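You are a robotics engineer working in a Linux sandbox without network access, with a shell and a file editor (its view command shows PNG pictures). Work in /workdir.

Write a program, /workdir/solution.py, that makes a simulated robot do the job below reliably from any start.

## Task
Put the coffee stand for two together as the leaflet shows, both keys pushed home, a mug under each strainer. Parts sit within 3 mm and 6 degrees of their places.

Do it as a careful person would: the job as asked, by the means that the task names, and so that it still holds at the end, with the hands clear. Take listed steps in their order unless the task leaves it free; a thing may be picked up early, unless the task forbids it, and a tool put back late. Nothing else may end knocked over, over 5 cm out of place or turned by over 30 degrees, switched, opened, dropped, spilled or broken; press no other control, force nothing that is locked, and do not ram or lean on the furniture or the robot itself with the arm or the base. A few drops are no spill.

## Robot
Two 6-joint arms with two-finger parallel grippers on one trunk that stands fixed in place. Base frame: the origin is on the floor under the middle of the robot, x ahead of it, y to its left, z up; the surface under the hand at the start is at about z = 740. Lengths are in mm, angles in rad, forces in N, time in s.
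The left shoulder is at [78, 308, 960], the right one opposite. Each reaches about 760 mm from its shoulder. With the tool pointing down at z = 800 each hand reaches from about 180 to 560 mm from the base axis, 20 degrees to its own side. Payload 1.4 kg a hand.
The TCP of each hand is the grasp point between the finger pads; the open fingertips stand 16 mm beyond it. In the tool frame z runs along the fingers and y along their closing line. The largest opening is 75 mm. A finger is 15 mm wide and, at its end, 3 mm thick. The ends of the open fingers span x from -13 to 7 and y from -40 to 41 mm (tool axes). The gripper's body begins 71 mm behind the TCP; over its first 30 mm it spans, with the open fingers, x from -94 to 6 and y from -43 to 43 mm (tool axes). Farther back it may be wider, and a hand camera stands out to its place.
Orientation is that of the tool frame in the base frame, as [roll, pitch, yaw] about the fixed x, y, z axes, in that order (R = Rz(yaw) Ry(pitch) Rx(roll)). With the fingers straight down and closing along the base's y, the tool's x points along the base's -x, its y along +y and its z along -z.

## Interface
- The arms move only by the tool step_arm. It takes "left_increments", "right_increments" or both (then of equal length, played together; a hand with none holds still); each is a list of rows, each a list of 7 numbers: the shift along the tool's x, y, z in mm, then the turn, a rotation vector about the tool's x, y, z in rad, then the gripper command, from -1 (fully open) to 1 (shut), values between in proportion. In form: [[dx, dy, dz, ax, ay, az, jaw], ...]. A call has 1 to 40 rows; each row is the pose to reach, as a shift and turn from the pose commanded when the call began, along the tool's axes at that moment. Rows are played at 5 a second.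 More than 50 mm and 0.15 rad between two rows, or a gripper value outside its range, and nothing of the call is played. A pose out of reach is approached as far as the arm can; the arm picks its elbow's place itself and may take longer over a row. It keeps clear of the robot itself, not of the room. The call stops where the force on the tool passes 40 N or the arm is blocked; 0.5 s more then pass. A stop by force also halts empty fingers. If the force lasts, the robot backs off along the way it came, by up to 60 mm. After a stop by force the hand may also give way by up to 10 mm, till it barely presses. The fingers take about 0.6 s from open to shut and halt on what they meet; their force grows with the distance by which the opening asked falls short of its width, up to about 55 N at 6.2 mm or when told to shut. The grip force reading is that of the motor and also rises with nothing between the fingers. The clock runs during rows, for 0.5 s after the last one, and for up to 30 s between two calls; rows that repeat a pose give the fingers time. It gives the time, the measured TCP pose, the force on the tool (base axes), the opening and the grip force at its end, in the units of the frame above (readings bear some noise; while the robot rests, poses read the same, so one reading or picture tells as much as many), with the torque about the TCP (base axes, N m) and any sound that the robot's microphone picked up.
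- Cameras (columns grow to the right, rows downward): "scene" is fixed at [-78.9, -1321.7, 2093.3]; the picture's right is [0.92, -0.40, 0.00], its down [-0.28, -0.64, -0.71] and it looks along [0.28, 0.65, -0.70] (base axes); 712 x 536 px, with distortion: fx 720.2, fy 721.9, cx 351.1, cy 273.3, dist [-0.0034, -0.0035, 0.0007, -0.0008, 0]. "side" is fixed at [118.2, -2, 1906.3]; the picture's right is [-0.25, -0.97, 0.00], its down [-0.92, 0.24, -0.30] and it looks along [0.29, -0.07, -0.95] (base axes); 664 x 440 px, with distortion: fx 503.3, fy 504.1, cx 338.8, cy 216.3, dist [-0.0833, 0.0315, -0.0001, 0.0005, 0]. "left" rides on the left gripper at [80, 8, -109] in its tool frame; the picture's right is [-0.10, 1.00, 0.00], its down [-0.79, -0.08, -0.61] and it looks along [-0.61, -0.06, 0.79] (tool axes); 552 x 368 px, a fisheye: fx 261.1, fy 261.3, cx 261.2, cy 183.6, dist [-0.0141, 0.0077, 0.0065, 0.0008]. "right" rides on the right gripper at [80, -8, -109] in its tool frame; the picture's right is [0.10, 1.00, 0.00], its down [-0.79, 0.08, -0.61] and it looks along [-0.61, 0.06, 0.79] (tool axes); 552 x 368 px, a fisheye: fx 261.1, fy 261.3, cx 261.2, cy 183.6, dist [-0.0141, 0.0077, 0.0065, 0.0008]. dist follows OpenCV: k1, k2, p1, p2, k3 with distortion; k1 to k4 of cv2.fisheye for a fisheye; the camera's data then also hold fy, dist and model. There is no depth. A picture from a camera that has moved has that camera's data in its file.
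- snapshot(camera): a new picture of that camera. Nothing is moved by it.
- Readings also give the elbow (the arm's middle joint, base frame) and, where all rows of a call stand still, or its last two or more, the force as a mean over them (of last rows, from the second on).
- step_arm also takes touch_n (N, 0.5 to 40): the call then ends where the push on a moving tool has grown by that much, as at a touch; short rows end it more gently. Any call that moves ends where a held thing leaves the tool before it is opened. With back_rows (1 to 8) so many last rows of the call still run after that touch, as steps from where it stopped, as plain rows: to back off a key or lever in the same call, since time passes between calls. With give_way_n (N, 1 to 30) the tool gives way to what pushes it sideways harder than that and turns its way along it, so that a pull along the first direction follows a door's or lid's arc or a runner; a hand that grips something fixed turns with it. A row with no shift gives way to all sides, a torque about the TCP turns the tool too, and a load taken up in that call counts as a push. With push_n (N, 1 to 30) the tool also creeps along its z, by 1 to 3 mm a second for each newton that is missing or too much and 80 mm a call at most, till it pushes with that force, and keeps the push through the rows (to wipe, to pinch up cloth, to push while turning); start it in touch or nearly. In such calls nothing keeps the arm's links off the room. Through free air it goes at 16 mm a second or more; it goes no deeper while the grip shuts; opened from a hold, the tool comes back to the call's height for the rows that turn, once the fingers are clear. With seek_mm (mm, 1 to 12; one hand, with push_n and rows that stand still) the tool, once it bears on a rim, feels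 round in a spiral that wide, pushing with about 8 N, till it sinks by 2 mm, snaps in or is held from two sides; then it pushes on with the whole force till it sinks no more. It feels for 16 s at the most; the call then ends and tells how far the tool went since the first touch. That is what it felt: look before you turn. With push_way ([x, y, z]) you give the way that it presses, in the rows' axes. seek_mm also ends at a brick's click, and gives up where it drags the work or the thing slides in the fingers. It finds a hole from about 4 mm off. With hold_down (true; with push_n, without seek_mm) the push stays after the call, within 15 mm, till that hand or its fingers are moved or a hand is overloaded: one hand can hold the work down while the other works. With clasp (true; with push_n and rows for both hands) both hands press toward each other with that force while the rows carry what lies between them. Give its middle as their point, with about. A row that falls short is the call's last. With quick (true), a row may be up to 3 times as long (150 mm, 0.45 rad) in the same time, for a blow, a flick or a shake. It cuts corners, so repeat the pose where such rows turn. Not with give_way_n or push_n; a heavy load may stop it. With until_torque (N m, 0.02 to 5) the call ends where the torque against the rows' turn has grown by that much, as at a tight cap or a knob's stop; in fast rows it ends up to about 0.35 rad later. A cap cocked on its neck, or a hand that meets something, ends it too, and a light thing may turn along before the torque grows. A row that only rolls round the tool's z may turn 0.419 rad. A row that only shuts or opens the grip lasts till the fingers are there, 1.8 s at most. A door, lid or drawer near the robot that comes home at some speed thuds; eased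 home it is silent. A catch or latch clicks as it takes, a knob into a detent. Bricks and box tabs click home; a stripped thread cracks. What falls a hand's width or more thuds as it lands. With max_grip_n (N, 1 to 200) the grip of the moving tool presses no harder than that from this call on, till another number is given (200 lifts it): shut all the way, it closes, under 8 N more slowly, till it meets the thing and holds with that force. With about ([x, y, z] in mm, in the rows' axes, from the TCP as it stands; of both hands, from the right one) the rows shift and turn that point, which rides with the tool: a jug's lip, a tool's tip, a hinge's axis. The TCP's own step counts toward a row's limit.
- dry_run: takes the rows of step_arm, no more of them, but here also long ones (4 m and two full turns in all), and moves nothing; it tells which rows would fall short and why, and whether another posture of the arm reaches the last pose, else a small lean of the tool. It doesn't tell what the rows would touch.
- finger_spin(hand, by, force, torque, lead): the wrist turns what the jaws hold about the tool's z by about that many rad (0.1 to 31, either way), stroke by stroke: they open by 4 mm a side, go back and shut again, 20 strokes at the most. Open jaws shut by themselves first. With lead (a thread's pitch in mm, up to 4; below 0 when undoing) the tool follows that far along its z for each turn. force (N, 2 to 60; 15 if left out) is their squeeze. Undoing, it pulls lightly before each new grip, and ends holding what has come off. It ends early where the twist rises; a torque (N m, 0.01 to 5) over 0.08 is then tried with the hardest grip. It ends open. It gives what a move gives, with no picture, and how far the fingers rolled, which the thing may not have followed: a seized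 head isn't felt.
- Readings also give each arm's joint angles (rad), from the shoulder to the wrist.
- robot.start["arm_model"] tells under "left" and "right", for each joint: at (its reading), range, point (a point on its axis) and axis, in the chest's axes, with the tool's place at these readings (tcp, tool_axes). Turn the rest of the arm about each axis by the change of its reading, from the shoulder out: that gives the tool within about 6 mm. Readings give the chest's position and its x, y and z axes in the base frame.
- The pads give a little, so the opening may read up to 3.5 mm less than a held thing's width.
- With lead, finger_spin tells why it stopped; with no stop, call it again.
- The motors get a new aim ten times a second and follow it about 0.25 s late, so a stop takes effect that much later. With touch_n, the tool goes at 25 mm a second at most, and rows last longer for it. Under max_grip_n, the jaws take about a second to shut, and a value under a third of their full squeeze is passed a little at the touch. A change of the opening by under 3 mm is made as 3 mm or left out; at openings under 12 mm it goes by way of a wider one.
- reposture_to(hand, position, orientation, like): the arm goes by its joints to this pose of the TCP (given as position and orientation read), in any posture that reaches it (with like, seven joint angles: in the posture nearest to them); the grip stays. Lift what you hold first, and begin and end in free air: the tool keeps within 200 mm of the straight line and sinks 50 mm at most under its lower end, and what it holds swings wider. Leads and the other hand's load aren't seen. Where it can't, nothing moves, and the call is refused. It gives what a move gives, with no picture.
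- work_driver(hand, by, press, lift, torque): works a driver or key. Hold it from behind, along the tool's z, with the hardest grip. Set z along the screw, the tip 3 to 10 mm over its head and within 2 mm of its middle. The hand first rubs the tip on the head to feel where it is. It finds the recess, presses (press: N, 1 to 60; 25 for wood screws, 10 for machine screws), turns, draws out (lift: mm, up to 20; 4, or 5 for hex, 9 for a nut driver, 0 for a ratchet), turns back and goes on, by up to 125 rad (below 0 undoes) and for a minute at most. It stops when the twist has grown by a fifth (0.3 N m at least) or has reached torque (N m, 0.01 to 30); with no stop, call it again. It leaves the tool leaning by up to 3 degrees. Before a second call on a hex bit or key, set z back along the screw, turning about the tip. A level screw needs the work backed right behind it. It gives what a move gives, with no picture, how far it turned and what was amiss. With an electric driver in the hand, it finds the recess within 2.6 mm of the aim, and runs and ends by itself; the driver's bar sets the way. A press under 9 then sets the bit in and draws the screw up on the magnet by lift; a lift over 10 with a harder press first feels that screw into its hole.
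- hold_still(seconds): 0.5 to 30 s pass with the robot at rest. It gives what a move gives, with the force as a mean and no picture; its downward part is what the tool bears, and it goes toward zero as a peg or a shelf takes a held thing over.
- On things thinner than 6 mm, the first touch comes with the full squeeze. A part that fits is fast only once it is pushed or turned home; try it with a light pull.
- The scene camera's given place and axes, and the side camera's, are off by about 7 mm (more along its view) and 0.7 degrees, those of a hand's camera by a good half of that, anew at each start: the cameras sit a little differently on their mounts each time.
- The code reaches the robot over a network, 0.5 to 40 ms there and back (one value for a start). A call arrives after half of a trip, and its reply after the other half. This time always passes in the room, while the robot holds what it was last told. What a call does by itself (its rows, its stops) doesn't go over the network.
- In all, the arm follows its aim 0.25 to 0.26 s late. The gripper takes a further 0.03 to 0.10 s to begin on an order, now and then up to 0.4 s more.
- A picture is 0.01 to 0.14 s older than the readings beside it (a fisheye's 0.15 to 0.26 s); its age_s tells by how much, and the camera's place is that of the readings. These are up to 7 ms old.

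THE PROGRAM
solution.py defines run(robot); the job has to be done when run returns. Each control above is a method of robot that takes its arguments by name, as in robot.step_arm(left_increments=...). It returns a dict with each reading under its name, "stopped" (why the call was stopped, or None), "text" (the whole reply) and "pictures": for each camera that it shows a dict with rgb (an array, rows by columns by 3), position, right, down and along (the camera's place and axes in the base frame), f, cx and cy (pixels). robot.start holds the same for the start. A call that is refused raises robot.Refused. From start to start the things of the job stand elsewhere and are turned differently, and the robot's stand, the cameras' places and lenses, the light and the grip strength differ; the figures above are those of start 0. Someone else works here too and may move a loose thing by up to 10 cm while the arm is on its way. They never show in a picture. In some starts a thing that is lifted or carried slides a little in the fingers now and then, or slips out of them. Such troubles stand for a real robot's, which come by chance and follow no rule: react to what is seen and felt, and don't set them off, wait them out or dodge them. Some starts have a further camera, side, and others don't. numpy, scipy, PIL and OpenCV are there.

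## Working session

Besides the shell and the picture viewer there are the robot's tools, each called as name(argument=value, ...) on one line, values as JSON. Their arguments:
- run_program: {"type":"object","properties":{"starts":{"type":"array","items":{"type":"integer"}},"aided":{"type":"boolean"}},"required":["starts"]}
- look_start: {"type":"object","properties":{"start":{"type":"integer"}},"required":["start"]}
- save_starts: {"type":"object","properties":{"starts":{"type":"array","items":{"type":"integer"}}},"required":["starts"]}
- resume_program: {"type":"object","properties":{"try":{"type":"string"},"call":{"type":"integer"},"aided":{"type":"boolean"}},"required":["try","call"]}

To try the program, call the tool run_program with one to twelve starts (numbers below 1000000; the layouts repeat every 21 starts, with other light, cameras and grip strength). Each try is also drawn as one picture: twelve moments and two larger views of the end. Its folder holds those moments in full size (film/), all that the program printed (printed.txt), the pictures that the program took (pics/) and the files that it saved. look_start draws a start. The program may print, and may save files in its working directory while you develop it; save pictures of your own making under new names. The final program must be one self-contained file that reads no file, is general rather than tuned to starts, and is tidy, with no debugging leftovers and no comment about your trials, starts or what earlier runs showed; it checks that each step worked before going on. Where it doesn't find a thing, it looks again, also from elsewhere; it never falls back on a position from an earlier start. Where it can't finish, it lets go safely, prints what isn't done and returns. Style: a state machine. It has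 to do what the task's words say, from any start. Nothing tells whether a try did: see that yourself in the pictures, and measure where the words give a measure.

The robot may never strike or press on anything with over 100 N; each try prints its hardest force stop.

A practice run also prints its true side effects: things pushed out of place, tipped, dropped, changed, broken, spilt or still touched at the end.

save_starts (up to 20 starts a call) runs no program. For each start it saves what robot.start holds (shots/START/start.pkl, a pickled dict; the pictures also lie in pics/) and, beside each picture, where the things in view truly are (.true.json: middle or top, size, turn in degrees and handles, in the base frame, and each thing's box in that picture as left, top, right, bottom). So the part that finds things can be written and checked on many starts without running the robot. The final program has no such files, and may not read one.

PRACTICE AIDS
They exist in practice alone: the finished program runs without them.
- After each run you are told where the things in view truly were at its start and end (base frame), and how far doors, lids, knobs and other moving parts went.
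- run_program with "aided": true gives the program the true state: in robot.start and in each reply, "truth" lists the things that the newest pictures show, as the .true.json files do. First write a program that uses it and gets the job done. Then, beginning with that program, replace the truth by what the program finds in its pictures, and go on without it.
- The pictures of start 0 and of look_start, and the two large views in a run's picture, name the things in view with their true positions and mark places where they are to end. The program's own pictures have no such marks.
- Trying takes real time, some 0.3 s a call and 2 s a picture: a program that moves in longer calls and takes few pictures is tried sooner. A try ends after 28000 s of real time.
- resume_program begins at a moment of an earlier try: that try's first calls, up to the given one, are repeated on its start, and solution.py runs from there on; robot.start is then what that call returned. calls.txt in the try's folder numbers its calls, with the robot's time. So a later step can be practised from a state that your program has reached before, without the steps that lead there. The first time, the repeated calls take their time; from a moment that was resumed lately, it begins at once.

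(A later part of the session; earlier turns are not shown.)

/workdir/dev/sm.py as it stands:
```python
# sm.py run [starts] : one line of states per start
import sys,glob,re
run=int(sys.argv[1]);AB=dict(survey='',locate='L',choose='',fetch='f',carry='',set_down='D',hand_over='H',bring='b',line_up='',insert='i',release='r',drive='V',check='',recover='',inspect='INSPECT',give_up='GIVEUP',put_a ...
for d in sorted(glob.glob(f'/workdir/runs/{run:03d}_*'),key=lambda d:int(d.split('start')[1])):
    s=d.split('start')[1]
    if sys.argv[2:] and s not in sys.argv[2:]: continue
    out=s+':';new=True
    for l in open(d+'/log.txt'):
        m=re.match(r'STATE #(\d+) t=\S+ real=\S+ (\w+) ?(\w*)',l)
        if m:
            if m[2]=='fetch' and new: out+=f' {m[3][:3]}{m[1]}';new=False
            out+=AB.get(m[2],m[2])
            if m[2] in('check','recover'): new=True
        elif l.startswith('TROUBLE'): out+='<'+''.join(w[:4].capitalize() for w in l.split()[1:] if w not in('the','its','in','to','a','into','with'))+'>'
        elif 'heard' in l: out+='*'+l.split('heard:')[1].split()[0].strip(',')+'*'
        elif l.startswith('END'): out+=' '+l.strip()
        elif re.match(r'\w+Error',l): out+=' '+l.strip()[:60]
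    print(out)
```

```bash
cd /workdir; cat src/d_view.py; cat dev/mk.sh dev/ed.py dev/lg.sh; ls dev
```

```text
# ------------------------------------------------------------------------------------------------- pictures

def camera_pose(picture):
    axes = np.array([picture["right"], picture["down"], picture["along"]], float).T
    return pose(picture["position"], Rotation.from_matrix(axes).as_matrix())


def opponent(rgb):
    """Brightness, red against green and green against blue."""
    return np.asarray(rgb, np.float32) @ np.float32([[1 / 3, 1, 0], [1 / 3, -1, 1], [1 / 3, 0, -1]])


CELL = 6
PLAN = np.stack(np.meshgrid(np.arange(-60, 1000, CELL), np.arange(-1000, 1000, CELL), indexing="ij"), -1)


def cells(points):
    """The row and column of the plan at which each point lies."""
    return np.int32(((points[..., :2] - PLAN[0, 0]) / CELL + 0.5).clip(0, np.subtract(PLAN.shape[:2], 1)))


def fill(plan, points, value):
    cv2.fillConvexPoly(plan, cv2.convexHull(cells(points)[:, ::-1].copy()), value)


class View:
    """A picture, with its lens and the frame of its camera."""
    DIRECTIONS = 8

    def __init__(self, picture, frame):
        self.rgb, self.frame = np.ascontiguousarray(picture["rgb"], np.uint8), frame
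        self.fisheye = "fisheye" in str(picture.get("model"))
        self.focus = np.array([picture["f"], picture.get("fy", picture["f"])])
        self.centre = np.array([picture["cx"], picture["cy"]])
        self.lens = np.r_[picture.get("dist", []), np.zeros(5)][:5]
        self.size = np.array(self.rgb.shape[1::-1])
        self.edge_maps = {}

    def pixels(self, points):
        """Where points, given in the camera's frame, show."""
        if self.fisheye:
            radius = np.maximum(np.hypot(points[..., X], points[..., Y]), 1e-6)
            angle = np.minimum(np.arctan2(radius, points[..., Z]), 1.5)
            bent = angle * np.polyval([*self.lens[3::-1], 1], angle ** 2)
            return points[..., :2] * (bent / radius)[..., None] * self.focus + self.centre
        k1, k2, p1, p2, k3 = self.lens
        x, y = np.moveaxis((points[..., :2] / np.maximum(points[..., 2:], 1)).clip(-1.2, 1.2), -1, 0)
        square = x * x + y * y
        gain = np.polyval([k3, k2, k1, 1], square)
        bent = [x * gain + 2 * p1 * x * y + p2 * (square + 2 * x * x),
                y * gain + 2 * p2 * x * y + p1 * (square + 2 * y * y)]
        return np.stack(bent, -1) * self.focus + self.centre

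    def shows(self, pixels):
        inside = ((pixels > 4) & (pixels < self.size - 5)).all(-1)
        return inside & (length((pixels - self.centre) / self.focus) < 1.05)

    def pick(self, maps, layer, pixels):
        columns, rows = np.moveaxis((pixels + 0.5).clip(0, self.size - 1).astype(np.int32), -1, 0)
        return maps[layer, rows, columns]

    @cached_property
    def smooth(self):
        return cv2.GaussianBlur(self.rgb.astype(np.float32), (0, 0), 0.6)

    def from_above(self, image, height):
        """An image of the picture's size, laid out over the plan of the table as it shows at this height."""
        pixels = self.pixels(carry(inverse(self.frame.pose), np.c_[PLAN.reshape(-1, 2), np.full(PLAN.size // 2, height)]))
        pixels[~self.shows(pixels)] = -9
        return cv2.remap(image, pixels.astype(np.float32).reshape(PLAN.shape), None, cv2.INTER_LINEAR)

    @cached_property
    def likeness(self):
        """For each colour, how likely each pixel is to be of it. The table's own colour serves as the measure."""
        shades = opponent(np.log(self.smooth + 8))
        samples, table = self.from_above(shades, TABLE).reshape(-1, 3), np.float32([4.6, 0.16, 0.31])
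        for width in (0.14, 0.08, 0.05):
            near = length((samples - table) * [0.12, 1, 1]) < width
            table = np.median(samples[near], 0) if near.sum() > 100 else table
        layers = []
        for glare, shade, scatter in COLOURS.values():
            scale = np.float32([0.35, scatter, scatter])
            offsets, line = (shades - table - np.float32(glare)) / scale, np.subtract(shade, glare, dtype="f") / scale
            offsets -= (offsets @ line / (line @ line)).clip(0, 1)[..., None] * line
            layers.append((1 + (offsets ** 2).sum(-1) / 4) ** -4)
        return dict(zip(COLOURS, layers / (np.sum(layers, 0) + 0.02)))

    def edge_map(self, reach):
        """For each direction, how clearly an edge that faces this way passes within reach of each pixel."""
        if reach not in self.edge_maps:
            kernel = np.ones((reach, reach))
            self.edge_maps[reach] = np.array([cv2.GaussianBlur(cv2.dilate(layer, kernel), (0, 0), reach / 2)
                                              for layer in self.edge_strengths])
        return self.edge_maps[reach]

    @cached_property
    def edge_strengths(self):
        shades = opponent(np.log(cv2.GaussianBlur(self.smooth, (0, 0), 0.8) + 25)) * np.float32([1, 1.6, 1.1])
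        dx, dy = cv2.Sobel(shades, -1, 1, 0) / 8, cv2.Sobel(shades, -1, 0, 1) / 8
        xx, xy, yy = (dx * dx).sum(2), (dx * dy).sum(2), (dy * dy).sum(2)
        layers = []
        for angle in np.arange(self.DIRECTIONS) * np.pi / self.DIRECTIONS:
            cos, sin = float(np.cos(angle)), float(np.sin(angle))
            across = np.maximum(xx * cos ** 2 + 2 * xy * cos * sin + yy * sin ** 2, 0)
            power = np.maximum(np.sqrt(across) - 1.5 * np.sqrt(np.maximum(xx + yy - across, 0)), 0) ** 2
            layers.append(power / (power + 0.035 ** 2))
        return layers

    def direction(self, normals):
        angle = np.arctan2(normals[..., Y], normals[..., X])
        return np.round(angle * self.DIRECTIONS / np.pi).astype(np.int32) % self.DIRECTIONS

    def nearest_edges(self, pixels, normals, sigma):
        """How far along each normal the likeliest edge lies, and how much it counts."""
        steps = np.arange(-2 * sigma - 2, 2 * sigma + 2.01, 0.5)
        sideways = np.multiply.outer([-1, 0, 1], normals[:, ::-1] * [1, -1])
        spots = (pixels + sideways)[:, :, None] + steps[:, None] * normals[:, None]
        profile = np.mean([cv2.remap(self.smooth, line.astype(np.float32), None, cv2.INTER_LINEAR,
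                                     borderMode=cv2.BORDER_REPLICATE) for line in spots], 0)
        change = profile[:, 2:] - profile[:, :-2]
        slope = length(opponent(change) * [1, 1.2, 1])
        contrast = length(opponent(change / (profile[:, 1:-1] + 25)) * [1, 1.6, 1.1])[:, 1:-1]
        before, here, after = slope[:, :-2], slope[:, 1:-1], slope[:, 2:]
        offsets = steps[2:-2] + (0.25 * (before - after) / np.minimum(before - 2 * here + after, -1e-6)).clip(-0.3, 0.3)
        weights = (here > before) * (here >= after) * contrast ** 2 / (contrast ** 2 + 0.06 ** 2)
        weights *= np.exp(-0.5 * (offsets / sigma) ** 2)
        best = np.arange(len(pixels)), weights.argmax(1)
        return offsets[best], weights[best]

    def project(self, edges, relative):
        """The pixels of edge points at these poses in the camera's frame, with the edges' outward normals."""
        pixels = self.pixels(carry(relative, edges.points))
        along = self.pixels(carry(relative, edges.points + edges.steps)) - pixels
        outward = self.pixels(carry(relative, edges.points + 0.3 * (edges.first + edges.second))) - pixels
        normals = unit(along[..., ::-1] * [1, -1])
        return pixels, normals * np.where((normals * outward).sum(-1) < 0, -1, 1)[..., None], length(along)


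def facing(edges, relative):
    """Which edge points are on the silhouette, and which on creases that face the camera."""
    sight = unit(inverse(relative)[..., None, :3, 3] - edges.points)
    first, second = (sight * edges.first).sum(-1), (sight * edges.second).sum(-1)
    return (first > 0) != (second > 0), (np.minimum(first, second) > 0.12) & ((edges.first * edges.second).sum(1) < 0.5)


class Blockers:
    """What may stand between a camera and a thing: shapes at their poses, and balls."""

    def __init__(self, shapes, balls):
        self.shapes, self.balls = shapes, balls

    def hide(self, eye, points):
        hidden = self.near_lines(eye, points, self.balls).any(1)
        for shape, placed in self.shapes:
            bound = np.c_[carry(placed, [shape.middle]), shape.radius + 1]
            near = np.flatnonzero(self.near_lines(eye, points, bound)[:, 0] & ~hidden)
            if len(near):
                into = inverse(placed)
                hidden[near] = shape.hides(carry(into, [eye])[0], carry(into, points[near]), 0.5)
        return hidden

    @staticmethod
    def near_lines(eye, points, balls):
        lines, centres = points - eye, balls[:, :3] - eye
        squares, products = (lines ** 2).sum(1)[:, None], lines @ centres.T
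        share = (products / squares).clip(0, 1)
        return (centres ** 2).sum(1) - 2 * share * products + share ** 2 * squares < balls[:, 3] ** 2


def visible_edges(view, shape, relative, blockers, spacing):
    """The edge points of a shape that show in the view, some pixels apart."""
    edges = shape.edges[np.logical_or(*facing(shape.edges, relative))]
    pixels, _, steps = view.project(edges, relative)
    run = np.cumsum(steps) / spacing
    edges = edges[view.shows(pixels) & (np.floor(run) > np.floor(run - steps / spacing))]
    edges = edges[~shape.hides(inverse(relative)[:3, 3], edges.points, -0.3)]
    camera = view.frame.pose
    return edges[~blockers.hide(camera[:3, 3], carry(camera @ relative, edges.points))]


def pixel_rates(view, points, relative):
    """How the points' pixels change with a twist of their frame."""
    placed = carry(relative, points)
    rates = np.stack([view.pixels(placed + 0.1 * axis) - view.pixels(placed) for axis in relative[:3, :3].T], 2) * 10
    return np.concatenate([rates, np.cross(points[:, None], rates)], 2)


def search(view, edges, relative, covariance):
    """The twist within the covariance that lays the edges best on the picture's, found from coarse to fine."""
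    if len(edges) < 8:
        return np.zeros(6)
    values, vectors = np.linalg.eigh(covariance)
    scale = vectors * np.sqrt(values.clip(0))
    edges = edges[::len(edges) // 110 + 1]
    stray = np.sqrt(np.mean((pixel_rates(view, edges.points, relative) @ scale) ** 2) * 12)
    seeds = np.zeros((1, 6))
    if stray < 1.2:
        return seeds[0]
    directions = view.direction(view.project(edges, relative)[1])
    weights = np.where(facing(edges, relative)[0], 1, 0.5)
    rounds = [(9, 1.2, int(min(8000, 20 * stray ** 2)))] * bool(stray > 5)
    for reach, width, count in rounds + [(5, min(1.2, 5 / stray), 900), (3, min(0.6, 2 / stray), 600)]:
        draws = seeds[np.arange(count) % len(seeds)] + RANDOM.normal(size=(count, 6)) * width
        pixels = view.pixels(carry(relative @ from_twist(draws @ scale.T), edges.points))
        found = np.where(view.shows(pixels), view.pick(view.edge_map(reach), directions, pixels), 0.2)
        scores = found @ weights / weights.sum() - 0.003 * (draws ** 2).sum(1)
        seeds = draws[np.argsort(-scores)[:30]]
    return scale @ seeds[0]


@dataclass
class Fit:
    """The likeliest twist of a thing, what the edges alone say of it, and how well and at how many points they fit."""
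    twist: np.ndarray
    information: np.ndarray
    pull: np.ndarray
    quality: float
    points: int


def fit_edges(view, shape, relative, covariance, blockers, twist):
    """Draws a shape's edges onto the picture's, by Gauss-Newton steps from a twist. Its outline may swell a bit."""
    prior = np.linalg.inv(covariance + np.diag(spread(0.05, 0.02) ** 2))
    blur = 0.3 * view.focus[0] / max(60, length(carry(relative, [shape.middle])[0]))
    for step, sigma in enumerate(np.hypot((2.5, 1.8, 1.3, 1.0, 1.0), blur)):
        placed = relative @ from_twist(twist)
        if step in (0, 3):
            edges = visible_edges(view, shape, placed, blockers, 3)
            silhouette = facing(edges, placed)[0]
        if len(edges) < 8:
            return Fit(twist, np.zeros((6, 6)), np.zeros(6), 0, len(edges))
        pixels, normals, _ = view.project(edges, placed)
        offsets, found = view.nearest_edges(pixels, normals, sigma)
        weights = found * np.where(silhouette, 1, 0.5) / sigma ** 2
        rows = np.c_[np.einsum("ni,nij->nj", normals, pixel_rates(view, edges.points, placed)), silhouette]
        normal, pull = rows.T @ (rows * weights[:, None]), rows.T @ (weights * offsets)
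        swell = normal[:6, 6] / (normal[6, 6] + 1 / (0.3 ** 2 + 2 * blur ** 2))
        information, pull = normal[:6, :6] - np.outer(swell, normal[6, :6]), pull[:6] - swell * pull[6]
        pull = pull + information @ twist
        twist = np.linalg.solve(information + prior, pull)
    return Fit(twist, information, pull, np.average(found, weights=np.where(silhouette, 1, 0.3)), len(edges))


def sightings(view, shape, rests, area, unexplained):
    """The likeliest poses, well apart, of a shape that rests in one of these ways within an area of the plan."""
    likeness = view.likeness[shape.colour] * unexplained
    stride = 1 + (shape.radius > 100) + (shape.radius > 200)
    too_wide, poses = np.ones([int(np.median(np.ptp(shape.solids[0], axis=0)) / CELL) + 5] * 2), []
    for rest in rests:
        middle = carry(rest, shape.body).mean(0)
        weight = cv2.morphologyEx(view.from_above(likeness, TABLE + middle[Z]), cv2.MORPH_TOPHAT, too_wide)
        weight = (cv2.GaussianBlur(weight, (0, 0), shape.radius / 3 / CELL) * area)[::stride, ::stride].ravel()
        spots = PLAN[::stride, ::stride].reshape(-1, 2)[np.argsort(-weight)[:min(1500 // len(rests), (weight > 0.06).sum())]]
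        turned = turn(Z, np.arange(0, 360, 6 if stride > 1 else 15)) @ shift(*-middle[:2]) @ rest
        poses.append(flat(shift(*spots.T, TABLE)[:, None] @ turned))
    poses = np.concatenate(poses)
    relative = inverse(view.frame.pose) @ poses
    colour = view.pick(likeness[None], 0, view.pixels(carry(relative, shape.body))).mean(1)
    best = np.argsort(-colour)[:min(3000, (colour > 0.15).sum())]
    if not len(best):
        return []
    edges = shape.edges[np.logical_or(*facing(shape.edges, relative[best[:300:10]])).any(0)]
    edges = edges[::len(edges) // 220 + 1]
    pixels, normals, steps = view.project(edges, relative[best])
    weights = facing(edges, relative[best])[0] * (steps + 1e-3)
    found = view.pick(view.edge_map(5), view.direction(normals), pixels)
    scores = colour[best] + 1.5 * (found * weights).sum(1) / (weights.sum(1) + 1e-9)
    left, chosen = poses[best[np.argsort(-scores)]], []
    while len(left) and len(chosen) < 8:
        chosen.append(left[0])
        distance, angle = apart(left[0] @ pose(shape.middle), left @ pose(shape.middle))
        left = left[(distance > 8 + shape.radius / 6) | (angle > 100)]
    return chosen

#!/bin/bash
# mk.sh final            -> solution.py without tail
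# mk.sh [python lines]   -> solution.py with dev tail; extra lines (RESUME=..., STOP_AT=...) or @file appended
cd /workdir; cat src/[a-y]_*.py > solution.py
if [ "$1" != final ]; then cat dev/tail.py >> solution.py
for a in "$@"; do if [[ $a == @* ]]; then cat "${a:1}" >> solution.py; else echo "$a" >> solution.py; fi; done; fi
python3 -c "import ast;ast.parse(open('/workdir/solution.py').read())"
def sub(f,old,new,n=1):
    f='/workdir/src/'+[x for x in __import__('os').listdir('/workdir/src') if x.startswith(f)][0];s=open(f).read()
    assert s.count(old)>=1,('missing',f,old[:70]);assert n==0 or s.count(old)==n,('many',f,s.count(old),old[:70]);open(f,'w').write(s.replace(old,new))
def cut(f,a,b,new):
    f='/workdir/src/'+[x for x in __import__('os').listdir('/workdir/src') if x.startswith(f)][0];s=open(f).read()
    assert s.count(a)==1,('start',s.count(a),a);i=s.index(a);j=s.index(b,i+1) if b else len(s);open(f,'w').write(s[:i]+new+s[j:])
#!/bin/bash
# lg.sh run_start from to [all]
d=$(ls -d /workdir/runs/$(printf %03d ${1%_*})_start${1#*_}); awk -v a=$2 -v b=$3 -v all=$4 '{ if (match($0,/#[0-9]+/)) n=substr($0,RSTART+1,RLENGTH-1)+0; if (n>=a && n<=b && (all || $0 !~ /^  #/)) print }' $d/log.txt | sed -E 's/ +/ /g; s/\[ /[/g; s/ \]/]/g' | cut -c1-${W:-200}
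base.py
cal1.py
cal2.py
cal3.py
collect.py
common.py
e1.py
e2.py
e3.py
e4.py
ed.py
edge0.py
lg.sh
lib.py
mk.sh
ov.py
sh.py
sm.py
t_bias.py
t_col.py
t_det.py
t_dry.py
t_fake.py
t_finger.py
t_free.py
t_held.py
t_ins.py
t_joint.py
t_plan.py
t_replay.py
t_tab.py
t_track.py
t_why.py
tail.py
zoom.py
```

```bash
cd /workdir; cat dev/lib.py; cat dev/t_dry.py; cat dev/tail.py 2>/dev/null | head -120
```

```text
import glob,json,pickle,time,sys,os
for _f in sorted(glob.glob('/workdir/src/[a-y]_*.py'))+['/workdir/dev/tail.py','/workdir/dev/common.py']: exec(compile(open(_f).read(),_f,'exec'))
# t_dry.py [starts] : the state machine on an exact fake robot, looks stubbed; FROM=name starts at that step
exec(open('/workdir/dev/lib.py').read())
from types import SimpleNamespace as NS
Assembly.enter,Assembly.plan=_enter,_plan
class Fake:
    class Refused(Exception): pass
    def __init__(s,start): s.start=start;s.r={k:v for k,v in start.items() if k!='pictures'};s.n=0;s.width={h:0 for h in HANDS}
    def step_arm(s,**k):
        h='left' if 'left_increments' in k else 'right';rows=np.array(k[h+'_increments']);s.n+=1
        P=from_twist(np.r_[np.zeros((1,6)),rows[:,:6]]);d,a=apart(P[:-1],P[1:]);assert len(rows)<=40 and d.max()<50 and a.max()<8.6,(len(rows),d.max(),a.max())
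        T=pose(s.r[h+'_position'],Rotation.from_euler('xyz',s.r[h+'_orientation']).as_matrix())@P[-1]
        s.r[h+'_position']=T[:3,3];s.r[h+'_orientation']=Rotation.from_matrix(T[:3,:3]).as_euler('xyz')
        s.r[h+'_finger_gap']=max((1-rows[-1,6])*37.5,s.width[h]);return dict(s.r,stopped=None,text='')
def look(m,camera,fingers=False):
    m.robot.looks+=1;return NS(fits={t:NS(quality=.8) for t in m.world.present()},frame=m.world.cameras[camera],fisheye=camera in HANDS)
def press(a,goal,way,point,*x,**k): a.glide(goal);a.settle(goal,.1);return 0
_ci=Assembly.close_in
def close_in(m,hand,grasp,target): m.robot.width[hand]=0;_ci(m,hand,grasp,target);m.robot.width[hand]=29 if m.part.status=='fitted' else grasp.widths-.5
def enter(m,state):
    n=state.__name__
    if n in ('fetch','hand_over','set_down','drive','inspect','recover','give_up') : m.txt+=' '+(f'{m.part.name}:{m.move.hand[0]}{m.move.grasp.widths:.0f}({m.move.cost:.0f})' if n=='fetch' else n)
    try: return state()
    except Trouble as e: m.txt+=f' [{n}: {e}]';raise
Assembly.look,Arm.press,Assembly.close_in,Assembly.enter,Assembly.PATIENCE=look,press,close_in,enter,6
_travel=Arm.travel
def travel(a,goal,scene):
    try: _travel(a,goal,scene)
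    except Trouble:
        if os.environ.get('WHY'):
            L=a.limb.linkage;q,room=L.reach(goal);out=f'{a.hand} room {room:.2f}'
            for nm,ang in (('from',L.true_angles),('to',q)):
                Bs=place_balls(L.stance,arm_balls(a.hand,ang,a.limb.hand_and_load()));C=scene.clearance(Bs);b=C.argmin();nh=len(hand_balls(a.hand,0.));nl=len(a.limb.hand_and_load())
                d={t.name:t.shape.distance(carry(inverse(t.pose),Bs[b:b+1,:3]))[0] for t in a.world.present() if t is not a.limb.held};d['table']=Bs[b,2]-TABLE;d['trunk']=TRUNK.distance(Bs[b:b+1,:3])[0];d['arm']=(length(scene.balls[:,:3]-Bs[b,:3])-scene.balls[:,3]).min()
                out+=f" | {nm} {forward(a.hand,ang)[0][:3,3].round()} J{np.degrees(ang).round()} {C[b]:.1f} {'load' if nh<=b<nl else ballname(b if b<nh else b-nl+nh,len(C)-nl+nh)}/{min(d,key=d.get)}"
            print(out,file=sys.stderr)
        raise
Arm.travel=travel
import io,contextlib
for i in (map(int,sys.argv[1:]) if sys.argv[1:] else range(20)):
    t0=time.time();s=pickle.load(open(f'/workdir/shots/{i}/start.pkl','rb'));r=Fake(s);r.looks=0;m=Assembly(r);w,B=true_world(i);m.txt=''
    m.world=w;m.base=w.named('base')[0];m.arms={h:Arm(r,w,h) for h in HANDS}
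    for t in w.things: t.confirmed=True
    for seat in m.seats if os.environ.get('FROM') else ():
        if seat.kind.name==os.environ['FROM']: break
        seat.part=next(t for t in w.named(seat.kind.name) if t.status=='loose');seat.part.put('fitted',seat.local,spread(.3,.1),m.base.frame)
    o=io.StringIO()
    try:
        with contextlib.redirect_stdout(o): m.run(m.choose)
    except Exception: m.txt+='\n'+traceback.format_exc()[-700:]
    print(i,f'{time.time()-t0:.0f}s {r.n}c {r.looks}l',m.txt,'|',[l for l in o.getvalue().splitlines() if not l.startswith('Trouble')] or '',flush=True)


# ===== development tail (not part of the final program) =====
import os, pickle, sys, time, traceback
os.environ.setdefault("OMP_NUM_THREADS", "1")
np.set_printoptions(precision=1, suppress=True, linewidth=170)
_G = globals()
_SH = {id(v): k for k, v in _G.items() if isinstance(v, Shape)}
_SH.update({id(f): ("F", i) for i, f in enumerate(FINGERS)})

class _P(pickle.Pickler):
    def persistent_id(self, o):
        if isinstance(o, type) and _G.get(o.__name__) is o and o.__module__ == Shape.__module__: return ("cls", o.__name__)
        if isinstance(o, Shape): return ("shape", _SH[id(o)])
        if isinstance(o, Kind): return ("kind", o.name)
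        if isinstance(o, Spy): return ("robot",)
class _U(pickle.Unpickler):
    robot = None
    def persistent_load(self, p):
        if p[0] == "cls": return _G[p[1]]
        if p[0] == "shape": return _G[p[1]] if isinstance(p[1], str) else FINGERS[p[1][1]]
        if p[0] == "kind": return KINDS[p[1]]
        return self.robot
def load_state(f, robot=None):
    u = _U(open(f, "rb")); u.robot = robot; return u.load()

_LOG = None
def log(*a):
    global _LOG
    _LOG = _LOG or open("log.txt", "a"); print(*a, file=_LOG, flush=True)

class Spy:
    def __init__(s, robot, n=0):
        s.r, s.n, s.start, s.Refused, s.clock, s.truth, s.calls = robot, n, robot.start, robot.Refused, 0, {}, open("calls.pkl", "ab")
    def __getattr__(s, name):
        def f(**k):
            r = getattr(s.r, name)(**k); s.n += 1; s.last = r; s.clock = r.get("clock", s.clock)
            if name == "step_arm":
                h = "left" if "left_increments" in k else "right"; rows = np.array(k[h + "_increments"])
                odd = r["stopped"] or "as far as" in r["text"] or "sound" in r["text"] or "hear" in r["text"] or len(k) > 1
                log(f"  #{s.n} {s.clock:.1f} {h[0]} n{len(rows)} d{rows[-1,:3]} p{np.array(r[h+'_position'])} F{np.array(r[h+'_contact_force'])} g{r[h+'_finger_gap']} {r[h+'_gripper_force']}", {a: b for a, b in k.items() if "incr" not in a} or "", ("\n!! " + str(r["stopped"]) + " | " + " ".join(l for l in r["text"].splitlines() if not l.startswith(("left_", "right_", "chest", "clock")))) if odd else "")
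            pickle.dump((s.n, name, k, {a: b for a, b in r.items() if a != "pictures"}), s.calls); s.calls.flush()
            return r
        return f

_NAMES = {'stand base': 'base', 'top board': 'board', 'wooden key': 'key', 'painted crest': 'crest', 'drip dish': 'dish', 'blue enamel mug': 'mug', 'strainer cone': 'strainer', 'stand post': 'post'}
def draw(world, view, sc=2):
    im = cv2.resize(np.ascontiguousarray((255 * (view.rgb / 230).clip(0, 1) ** .7).astype('uint8')[..., ::-1]), None, fx=sc, fy=sc, interpolation=cv2.INTER_CUBIC)
    bl = world.blockers(view.frame); C = inverse(view.frame.pose)
    for t in [t for t in world.present() if t.shape.clear] + [t for t in view.fits if t.name == "finger"]:
        e = visible_edges(view, t.shape, C @ t.pose, bl(t), 3); u = view.pixels(carry(C @ t.pose, e.points)); f = view.fits.get(t)
        col = (255, 255, 0) if f is None else (0, 255, 0) if f.quality > GOOD_FIT else (255, 0, 255)
        for a in u: cv2.circle(im, tuple(np.round(((a + .5) * sc - .5) * 16).astype(int)), 7, col, -1, cv2.LINE_AA, 4)
        if f and len(u): cv2.putText(im, f'{f.quality:.2f}', tuple((u.mean(0) * sc).astype(int)), 0, .45, (0, 255, 255), 1)
    return im
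def degs(t): return np.r_[t[:3], np.degrees(t[3:])]

_look, _enter, _plan = Assembly.look, Assembly.enter, Assembly.plan
def _dlook(self, camera, *a, **k):
    w = self.world; before = {t: (t.status, t.pose) for t in w.things}; b0 = self.base.pose; t0 = time.time()
    os.makedirs("ck", exist_ok=True); os.makedirs("ov", exist_ok=True)
    if DUMP: _P(open(f"ck/look{self.robot.n + 1 + (camera in HANDS and not w.still):04d}.pkl", "wb")).dump((self, camera))
    view = _look(self, camera, *a, **k)
    if DUMP: pickle.dump(self.robot.last["pictures"][camera], open(f"ck/pic{self.robot.n:04d}.pkl", "wb"))
    txt = " ".join(f"{t.name[:3]}:{f.quality:.2f}/{f.points}" for t, f in view.fits.items())
    chg = " ".join(f"{t.name}:{before[t][0]}>{t.status}" if before[t][0] != t.status else f"{t.name}~{apart(inverse(b0) @ before[t][1], inverse(self.base.pose) @ t.pose)[0]:.0f}" for t in w.things if before[t][0] != t.status or t.status != "missing" and apart(inverse(b0) @ before[t][1], inverse(self.base.pose) @ t.pose)[0] > 4)
    log(f"LOOK #{self.robot.n} {camera} {time.time() - t0:.1f}s", txt, "|", chg)
    p = self.part
    if p is not None and p.status != "missing":
        rel = inverse(self.base.pose) @ p.pose; rows = adjoint(inverse(p.pose)) @ (p.frame.jacobian() - self.base.frame.jacobian())
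        line = f"     {p.name} {p.status} in base {degs(to_twist(rel))} sd {np.array2string(degs(np.sqrt(np.diag(w.belief.about(rows)))), precision=2)}"
        if p.status == "held": line += f" off grasp {degs(to_twist(inverse(w.holder(p).grasp.tools) @ inverse(p.frame.local)))}"
        log(line)
    tr = self.robot.last.get("truth"); tr = tr if isinstance(tr, list) else (tr or {}).get("things", [])
    for t in tr:
        if _NAMES.get(t["name"]) == "base": self.robot.truth["base"] = t
    if p is not None and p.status != "missing" and "base" in self.robot.truth:
        b = self.robot.truth["base"]; B = pose([*b["centre"][:2], 740]) @ turn(Z, b["yaw"])
        if B[:3, 1] @ self.base.pose[:3, 1] < 0: B = B @ turn(Z, 180)
        mine = carry(inverse(self.base.pose) @ p.pose, [p.shape.middle])[0]
        c = [(carry(inverse(B), [t["centre"]])[0], t) for t in tr if _NAMES.get(t["name"]) == p.name]
        if c:
            at, t = min(c, key=lambda e: length(e[0] - mine))
            log(f"     TRUTH {at} yaw {(t['yaw'] - b['yaw'] + 180) % 360 - 180} tilt {t['tilt']} est-truth {mine - at} base {b['centre'][:2]} {b['yaw']}")
    cv2.imwrite(f"ov/{self.robot.n:04d}.jpg", draw(w, view), [1, 88])
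    return view
def _denter(self, state):
    os.makedirs("ck", exist_ok=True)
    _P(open(f"ck/{self.robot.n:04d}_{state.__name__}.pkl", "wb")).dump((self, state.__name__))
    log(f"STATE #{self.robot.n} t={self.robot.clock:.0f} real={time.time() - _T0:.0f} {state.__name__} {self.part.name if self.part else ''}")
    if STOP_AT and STOP_AT(self, state.__name__): return None
    try: return _enter(self, state)
    except Trouble as e: log("TROUBLE", e); raise
def _dplan(self, part, *a, **k):
    t0 = time.time(); m = _plan(self, part, *a, **k)
    log(f"PLAN {part.name} {time.time() - t0:.1f}s", m and f"{m.hand} w{m.grasp.widths:.0f} tcp{m.grasp.tools[:3, 3]} z{np.array2string(m.grasp.tools[:3, 2], precision=2)} > {m.ending} {m.goal[:3, 3]} cost {m.cost:.1f}")
    return m
Assembly.look, Assembly.enter, Assembly.plan = _dlook, _denter, _dplan
RESUME, STOP_AT, DUMP, EXPERIMENT, _T0 = None, None, True, None, time.time()

def run(robot):
    try:
        if RESUME:
            spy = Spy(robot, int(os.path.basename(RESUME)[:4])); machine, state = load_state(RESUME, spy)
            for a in machine.arms.values(): a.__dict__.setdefault("goal", None)
            if "left_position" in robot.start: machine.world.read(robot.start)
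            if EXPERIMENT: return EXPERIMENT(machine)
            machine.run(getattr(machine, state))
        else: Assembly(Spy(robot)).run()
    except Exception:
        log(traceback.format_exc()); print(traceback.format_exc()[-100:])
    log(f"END real={time.time() - _T0:.0f}")
START = int(os.getcwd().split("start")[-1]) if "start" in os.getcwd() else -1
def skip(*names):
    global STEPS
    STEPS = tuple(s for s in STEPS if s[0] not in names) + tuple(s for s in STEPS if s[0] in names)
def limit(seconds, troubles=6):
    global STOP_AT
    Assembly.PATIENCE = troubles
    STOP_AT = lambda m, s: time.time() - _T0 > seconds
```

```bash
cd /workdir; grep -H -B0 "left the fingers" runs/*/log.txt | cut -c1-120; python3 dev/sm.py 18 2>&1 | cut -c1-260 | head -60; ls runs/018_start2 runs/018_start2/film; grep -n "LOOK\|TROUBLE\|STATE" runs/018_start2/log.txt | tail -60 | cut -c1-200 | head -24
```

```text
runs/016_start1/log.txt:TROUBLE the dish has left the fingers
--
runs/016_start9/log.txt:TROUBLE the mug has left the fingers
--
runs/017_start14/log.txt:TROUBLE the mug has left the fingers
--
runs/017_start15/log.txt:TROUBLE the post has left the fingers
--
runs/018_start10/log.txt:TROUBLE the mug has left the fingers
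--
runs/018_start2/log.txt:TROUBLE the dish has left the fingers
--
runs/018_start2/log.txt:TROUBLE the mug has left the fingers
1:LGIVEUP END real=365
2:L dis45fbiir dis142f<DishHasLeftFing>L dis170fDfbir mug287fbir<MugSitsBadl>L mug380fbir mug456fb<MugHasLeftFing>LGIVEUP END real=916
4:L dis44fbir dis107fbir mug169fbiiir mug316fbiiiiii<MugDoesGoSeat>biir pos643fbir pos713fDfbir<LeftArmHasNoFreeWay> boa834fbir key908fDfbirV key1039fDfbirVINSPECTreopenreopenreopen cre1213fHbir str1312fDfbiiiir str1577fDfbiiirINSPECTreopenreopenV END real=231
5:LGIVEUP END real=284
7:L dis60fbir dis126fbir mug182f<MugIsn'WherItWas>L mug194fbir mug268fDfbirL pos415fbiiir pos545fDfbir boa666fbir key744fbirV key827fbirVINSPECTreopenreopen cre933fbir str999f<StraIsn'WherItWas>L str1011fDfbiiir<StraSitsBadl>L str1241fbir str1336fDfbir<StraSit
10:L dis39fbir dis106fDfbir mug214fbir mug285fb<MugHasLeftFing>LGIVEUP END real=700
12:L dis44fbir dis110fbir mug170fbiir mug280fDfbir pos400fbir pos478fbir boa551fbir key639fbirV key720fDfbirVINSPECTreopenreopen cre868fbir str932fDfbiir str1124fDfbiirINSPECTreopenreopen END real=1669
13:L dis41fbir dis103fDfbir mug209fbiiir mug361fbiiiiir pos582fbir pos655fDfbir boa770fbir key851fbirV key936fDfbirVINSPECTreopenreopen cre1101fbir str1169fDfbiiiir str1430fDfbiirINSPECTreopenreopen END real=1929
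16:L dis35fbir dis93fbir mug156fbiiir mug301fbiiiir pos482fbir pos564fDfbir boa680fHbir key785f<LeftArmWasStop>L key806fDfbirV key945fDfbirVINSPECTreopenreopen cre1101fbir str1165f<FingDon'HoldStra>L str1193fDfbiiir str1416fDfbiirINSPECTreopenreopen END real=2
18:L dis43f<FingDon'HoldDish>L dis72fbir dis135fDfbir mug241fbiir mug343fDfbir pos468fDfbir pos583fDfbir<NoWayBrinBoarPlac>L<NoWayBrinBoarPlac>L<NoWayBrinBoarPlac>GIVEUP END real=948
19:L dis66fDfbir dis169fDfDfbir mug315fbiiiiir mug549fbir pos621fbir pos696fDfbir boa831fbir key908fbirV key996fDfbirVINSPECTreopenreopen cre1154fbir str1221f<StraIsn'WherItWas>L str1233fDfbiiir str1453fDfbirINSPECTreopenreopen END real=1911
20:L dis43fbir dis105fbir mug167fbir mug247fbir pos341f<FingDon'HoldPost>L pos379fDfbir pos500fDfbir boa628f<BoarIsn'WherItWas>L boa642f<BoarIsn'WherItWas>L boa660fbir key741fHHHH<KeyIsn'WherItWas>HbirV key953fDfbirVINSPECTreopenreopen cre1124fHbir str1223fDfb
runs/018_start2:
calls.pkl
calls.txt
ck
film
film.png
log.txt
ov
pics
printed.txt
solution.py

runs/018_start2/film:
00_0s.png
01_40s.png
02_68s.png
03_114s.png
04_158s.png
05_223s.png
06_283s.png
07_389s.png
08_538s.png
09_706s.png
10_785s.png
11_918s.png
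564:STATE #414 t=518 real=592 insert mug
588:LOOK #438 right 3.6s bas:0.74/438 mug:0.69/277 boa:0.85/164 pos:0.81/134 dis:0.68/131 dis:0.78/112 lea:0.73/58 pos:0.69/58 cre:0.90/38 key:0.82/32 key:0.81/15 | 
591:LOOK #439 left 2.5s bas:0.74/89 mug:0.76/80 mug:0.83/56 dis:0.79/51 dis:0.90/28 | 
594:STATE #439 t=538 real=619 release mug
602:STATE #446 t=546 real=624 check mug
604:LOOK #448 right 1.8s bas:0.67/381 boa:0.79/258 mug:0.75/217 pos:0.81/134 lea:0.62/126 dis:0.78/113 pos:0.76/106 dis:0.73/82 key:0.81/38 cre:0.82/35 key:0.85/17 | 
611:LOOK #453 right 1.8s bas:0.83/254 boa:0.76/248 mug:0.85/215 pos:0.80/140 pos:0.78/122 dis:0.86/107 dis:0.72/79 lea:0.80/46 cre:0.88/34 | 
614:STATE #453 t=560 real=634 choose mug
617:LOOK #456 side 2.3s boa:0.71/278 lea:0.87/223 bas:0.82/193 pos:0.68/109 pos:0.75/85 str:0.84/67 mug:0.75/65 mug:0.84/63 str:0.85/62 dis:0.84/43 cre:0.83/24 key:0.81/24 dis:0.77/22 key:0.67/20 | 
621:STATE #456 t=568 real=641 fetch mug
624:LOOK #459 right 1.9s mug:0.79/237 boa:0.74/142 bas:0.62/97 str:0.65/94 str:0.68/72 pos:0.80/42 mug:0.80/36 lea:0.71/31 dis:0.79/20 | 
639:STATE #471 t=584 real=653 carry mug
641:LOOK #473 right 2.4s mug:0.73/304 boa:0.74/134 str:0.60/102 bas:0.58/56 pos:0.83/49 str:0.66/42 mug:0.84/15 lea:0.64/12 | 
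645:STATE #473 t=584 real=655 bring mug
648:TROUBLE the mug has left the fingers
649:STATE #474 t=588 real=659 recover mug
650:STATE #474 t=588 real=659 choose mug
652:LOOK #476 side 3.4s boa:0.71/278 lea:0.86/223 bas:0.82/193 pos:0.71/109 pos:0.74/85 str:0.84/67 mug:0.85/63 str:0.82/63 dis:0.83/43 cre:0.82/24 key:0.81/24 dis:0.75/22 key:0.67/20 | mug:missing>lo
655:STATE #476 t=592 real=665 locate mug
660:LOOK #481 right 2.9s bas:0.64/222 boa:0.77/218 mug:0.29/208 lea:0.71/87 pos:0.83/71 dis:0.86/26 pos:0.89/9 | mug:loose>missing
665:LOOK #486 left 1.4s  | 
668:LOOK #489 left 1.5s lea:0.65/262 pos:0.60/186 pos:0.69/37 | 
673:LOOK #494 right 1.3s  | 
677:LOOK #498 left 1.4s  | 
```

```bash
cd /workdir; cat dev/zoom.py; grep -n "LOOK" runs/018_start10/log.txt | awk -F'#' '{split($2,a," "); if (a[1]>300) print}' | cut -c1-220 | head -14; python3 - <<'E'
import cv2,pickle,numpy as np
ims=[]
for r,n in (('018_start2',481),('018_start2',476)):
    p=pickle.load(open(f'/workdir/runs/{r}/ck/pic{n:04d}.pkl','rb'));im=cv2.resize(p['rgb'][...,::-1],(828,552),interpolation=cv2.INTER_CUBIC);ims.append(im)
cv2.imwrite('tmp/a.png',np.hstack(ims))
E
```

```text
# zoom.py cols size run:n[,n][:part] ... -> tmp/a.png ; refits with the current code
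exec(open('/workdir/dev/lib.py').read())
cols,S=int(sys.argv[1]),int(sys.argv[2]);ims=[]
for a in sys.argv[3:]:
    r,ns,*nm=a.split(':')
    for n in ns.split(','):
        m,v,cam=at_look(r,int(n));w=m.world
        fits=w.observe(v,[t for t in w.present() if t.shape.clear])
        p=max([t for t in fits if t.name==nm[0]],key=lambda t:fits[t].points) if nm else m.part
        C=inverse(v.frame.pose);e=visible_edges(v,p.shape,C@p.pose,w.blockers(v.frame)(p),3);u,nr,_=v.project(e,C@p.pose)
        off,fd=v.nearest_edges(u,nr,1.0)
        c=(u.max(0)+u.min(0))/2;h=np.ptp(u,axis=0).max()/2+12;k=S/(2*h)
        M=np.array([[k,0,S/2-k*c[0]],[0,k,S/2-k*c[1]]])
        im=cv2.warpAffine(np.ascontiguousarray((255*(v.rgb/np.percentile(v.rgb,98)).clip(0,1)**.6).astype('uint8')[...,::-1]),M,(S,S),flags=cv2.INTER_CUBIC)
        if not os.environ.get('RAW'):
          for x,f in zip(u,fd): cv2.circle(im,tuple(np.round((M@np.r_[x,1])*16).astype(int)),16,(0,255,0) if f>.45 else (255,0,255),-1,cv2.LINE_AA,4)
        cv2.putText(im,f'{r}:{n} q{fits[p].quality:.2f}' if p in fits else 'nofit',(4,16),0,.55,(0,255,255),1);ims.append(im)
sheet(ims,cols)
403:LOOK #302 right 2.9s mug:0.73/336 bas:0.54/204 mug:0.80/82 lea:0.77/63 pos:0.85/60 boa:0.72/52 str:0.74/41 dis:0.65/42 pos:0.81/42 dis:0.74/39 cre:0.91/27 key:0.86/19 str:0.68/15 | 
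414:LOOK #305 side 1.6s boa:0.69/281 lea:0.81/266 bas:0.76/204 pos:0.70/105 pos:0.81/99 str:0.85/74 mug:0.79/67 str:0.81/69 dis:0.86/43 cre:0.81/25 dis:0.89/25 key:0.84/22 key:0.85/15 | mug:missing>loose
421:LOOK #309 right 2.7s mug:0.16/237 boa:0.79/155 lea:0.70/107 str:0.91/51 bas:0.74/50 str:0.91/26 | mug:loose>missing
425:LOOK #313 left 1.4s  | 
428:LOOK #316 left 1.5s pos:0.75/109 boa:0.78/104 lea:0.73/39 | 
432:LOOK #320 left 1.4s  | 
436:LOOK #324 right 1.5s  | 
439:LOOK #327 right 1.3s  | 
443:LOOK #331 left 1.5s pos:0.61/408 bas:0.70/192 pos:0.75/128 lea:0.85/118 dis:0.75/96 boa:0.77/69 | 
448:LOOK #336 right 2.7s boa:0.68/486 bas:0.56/127 lea:0.55/124 pos:0.76/71 dis:0.62/35 key:0.77/30 pos:0.74/26 key:0.74/23 | 
453:LOOK #341 left 1.4s  | 
457:LOOK #345 right 1.8s  | 
461:LOOK #349 left 1.5s  | 
466:LOOK #354 right 1.8s lea:0.53/244 | 
```

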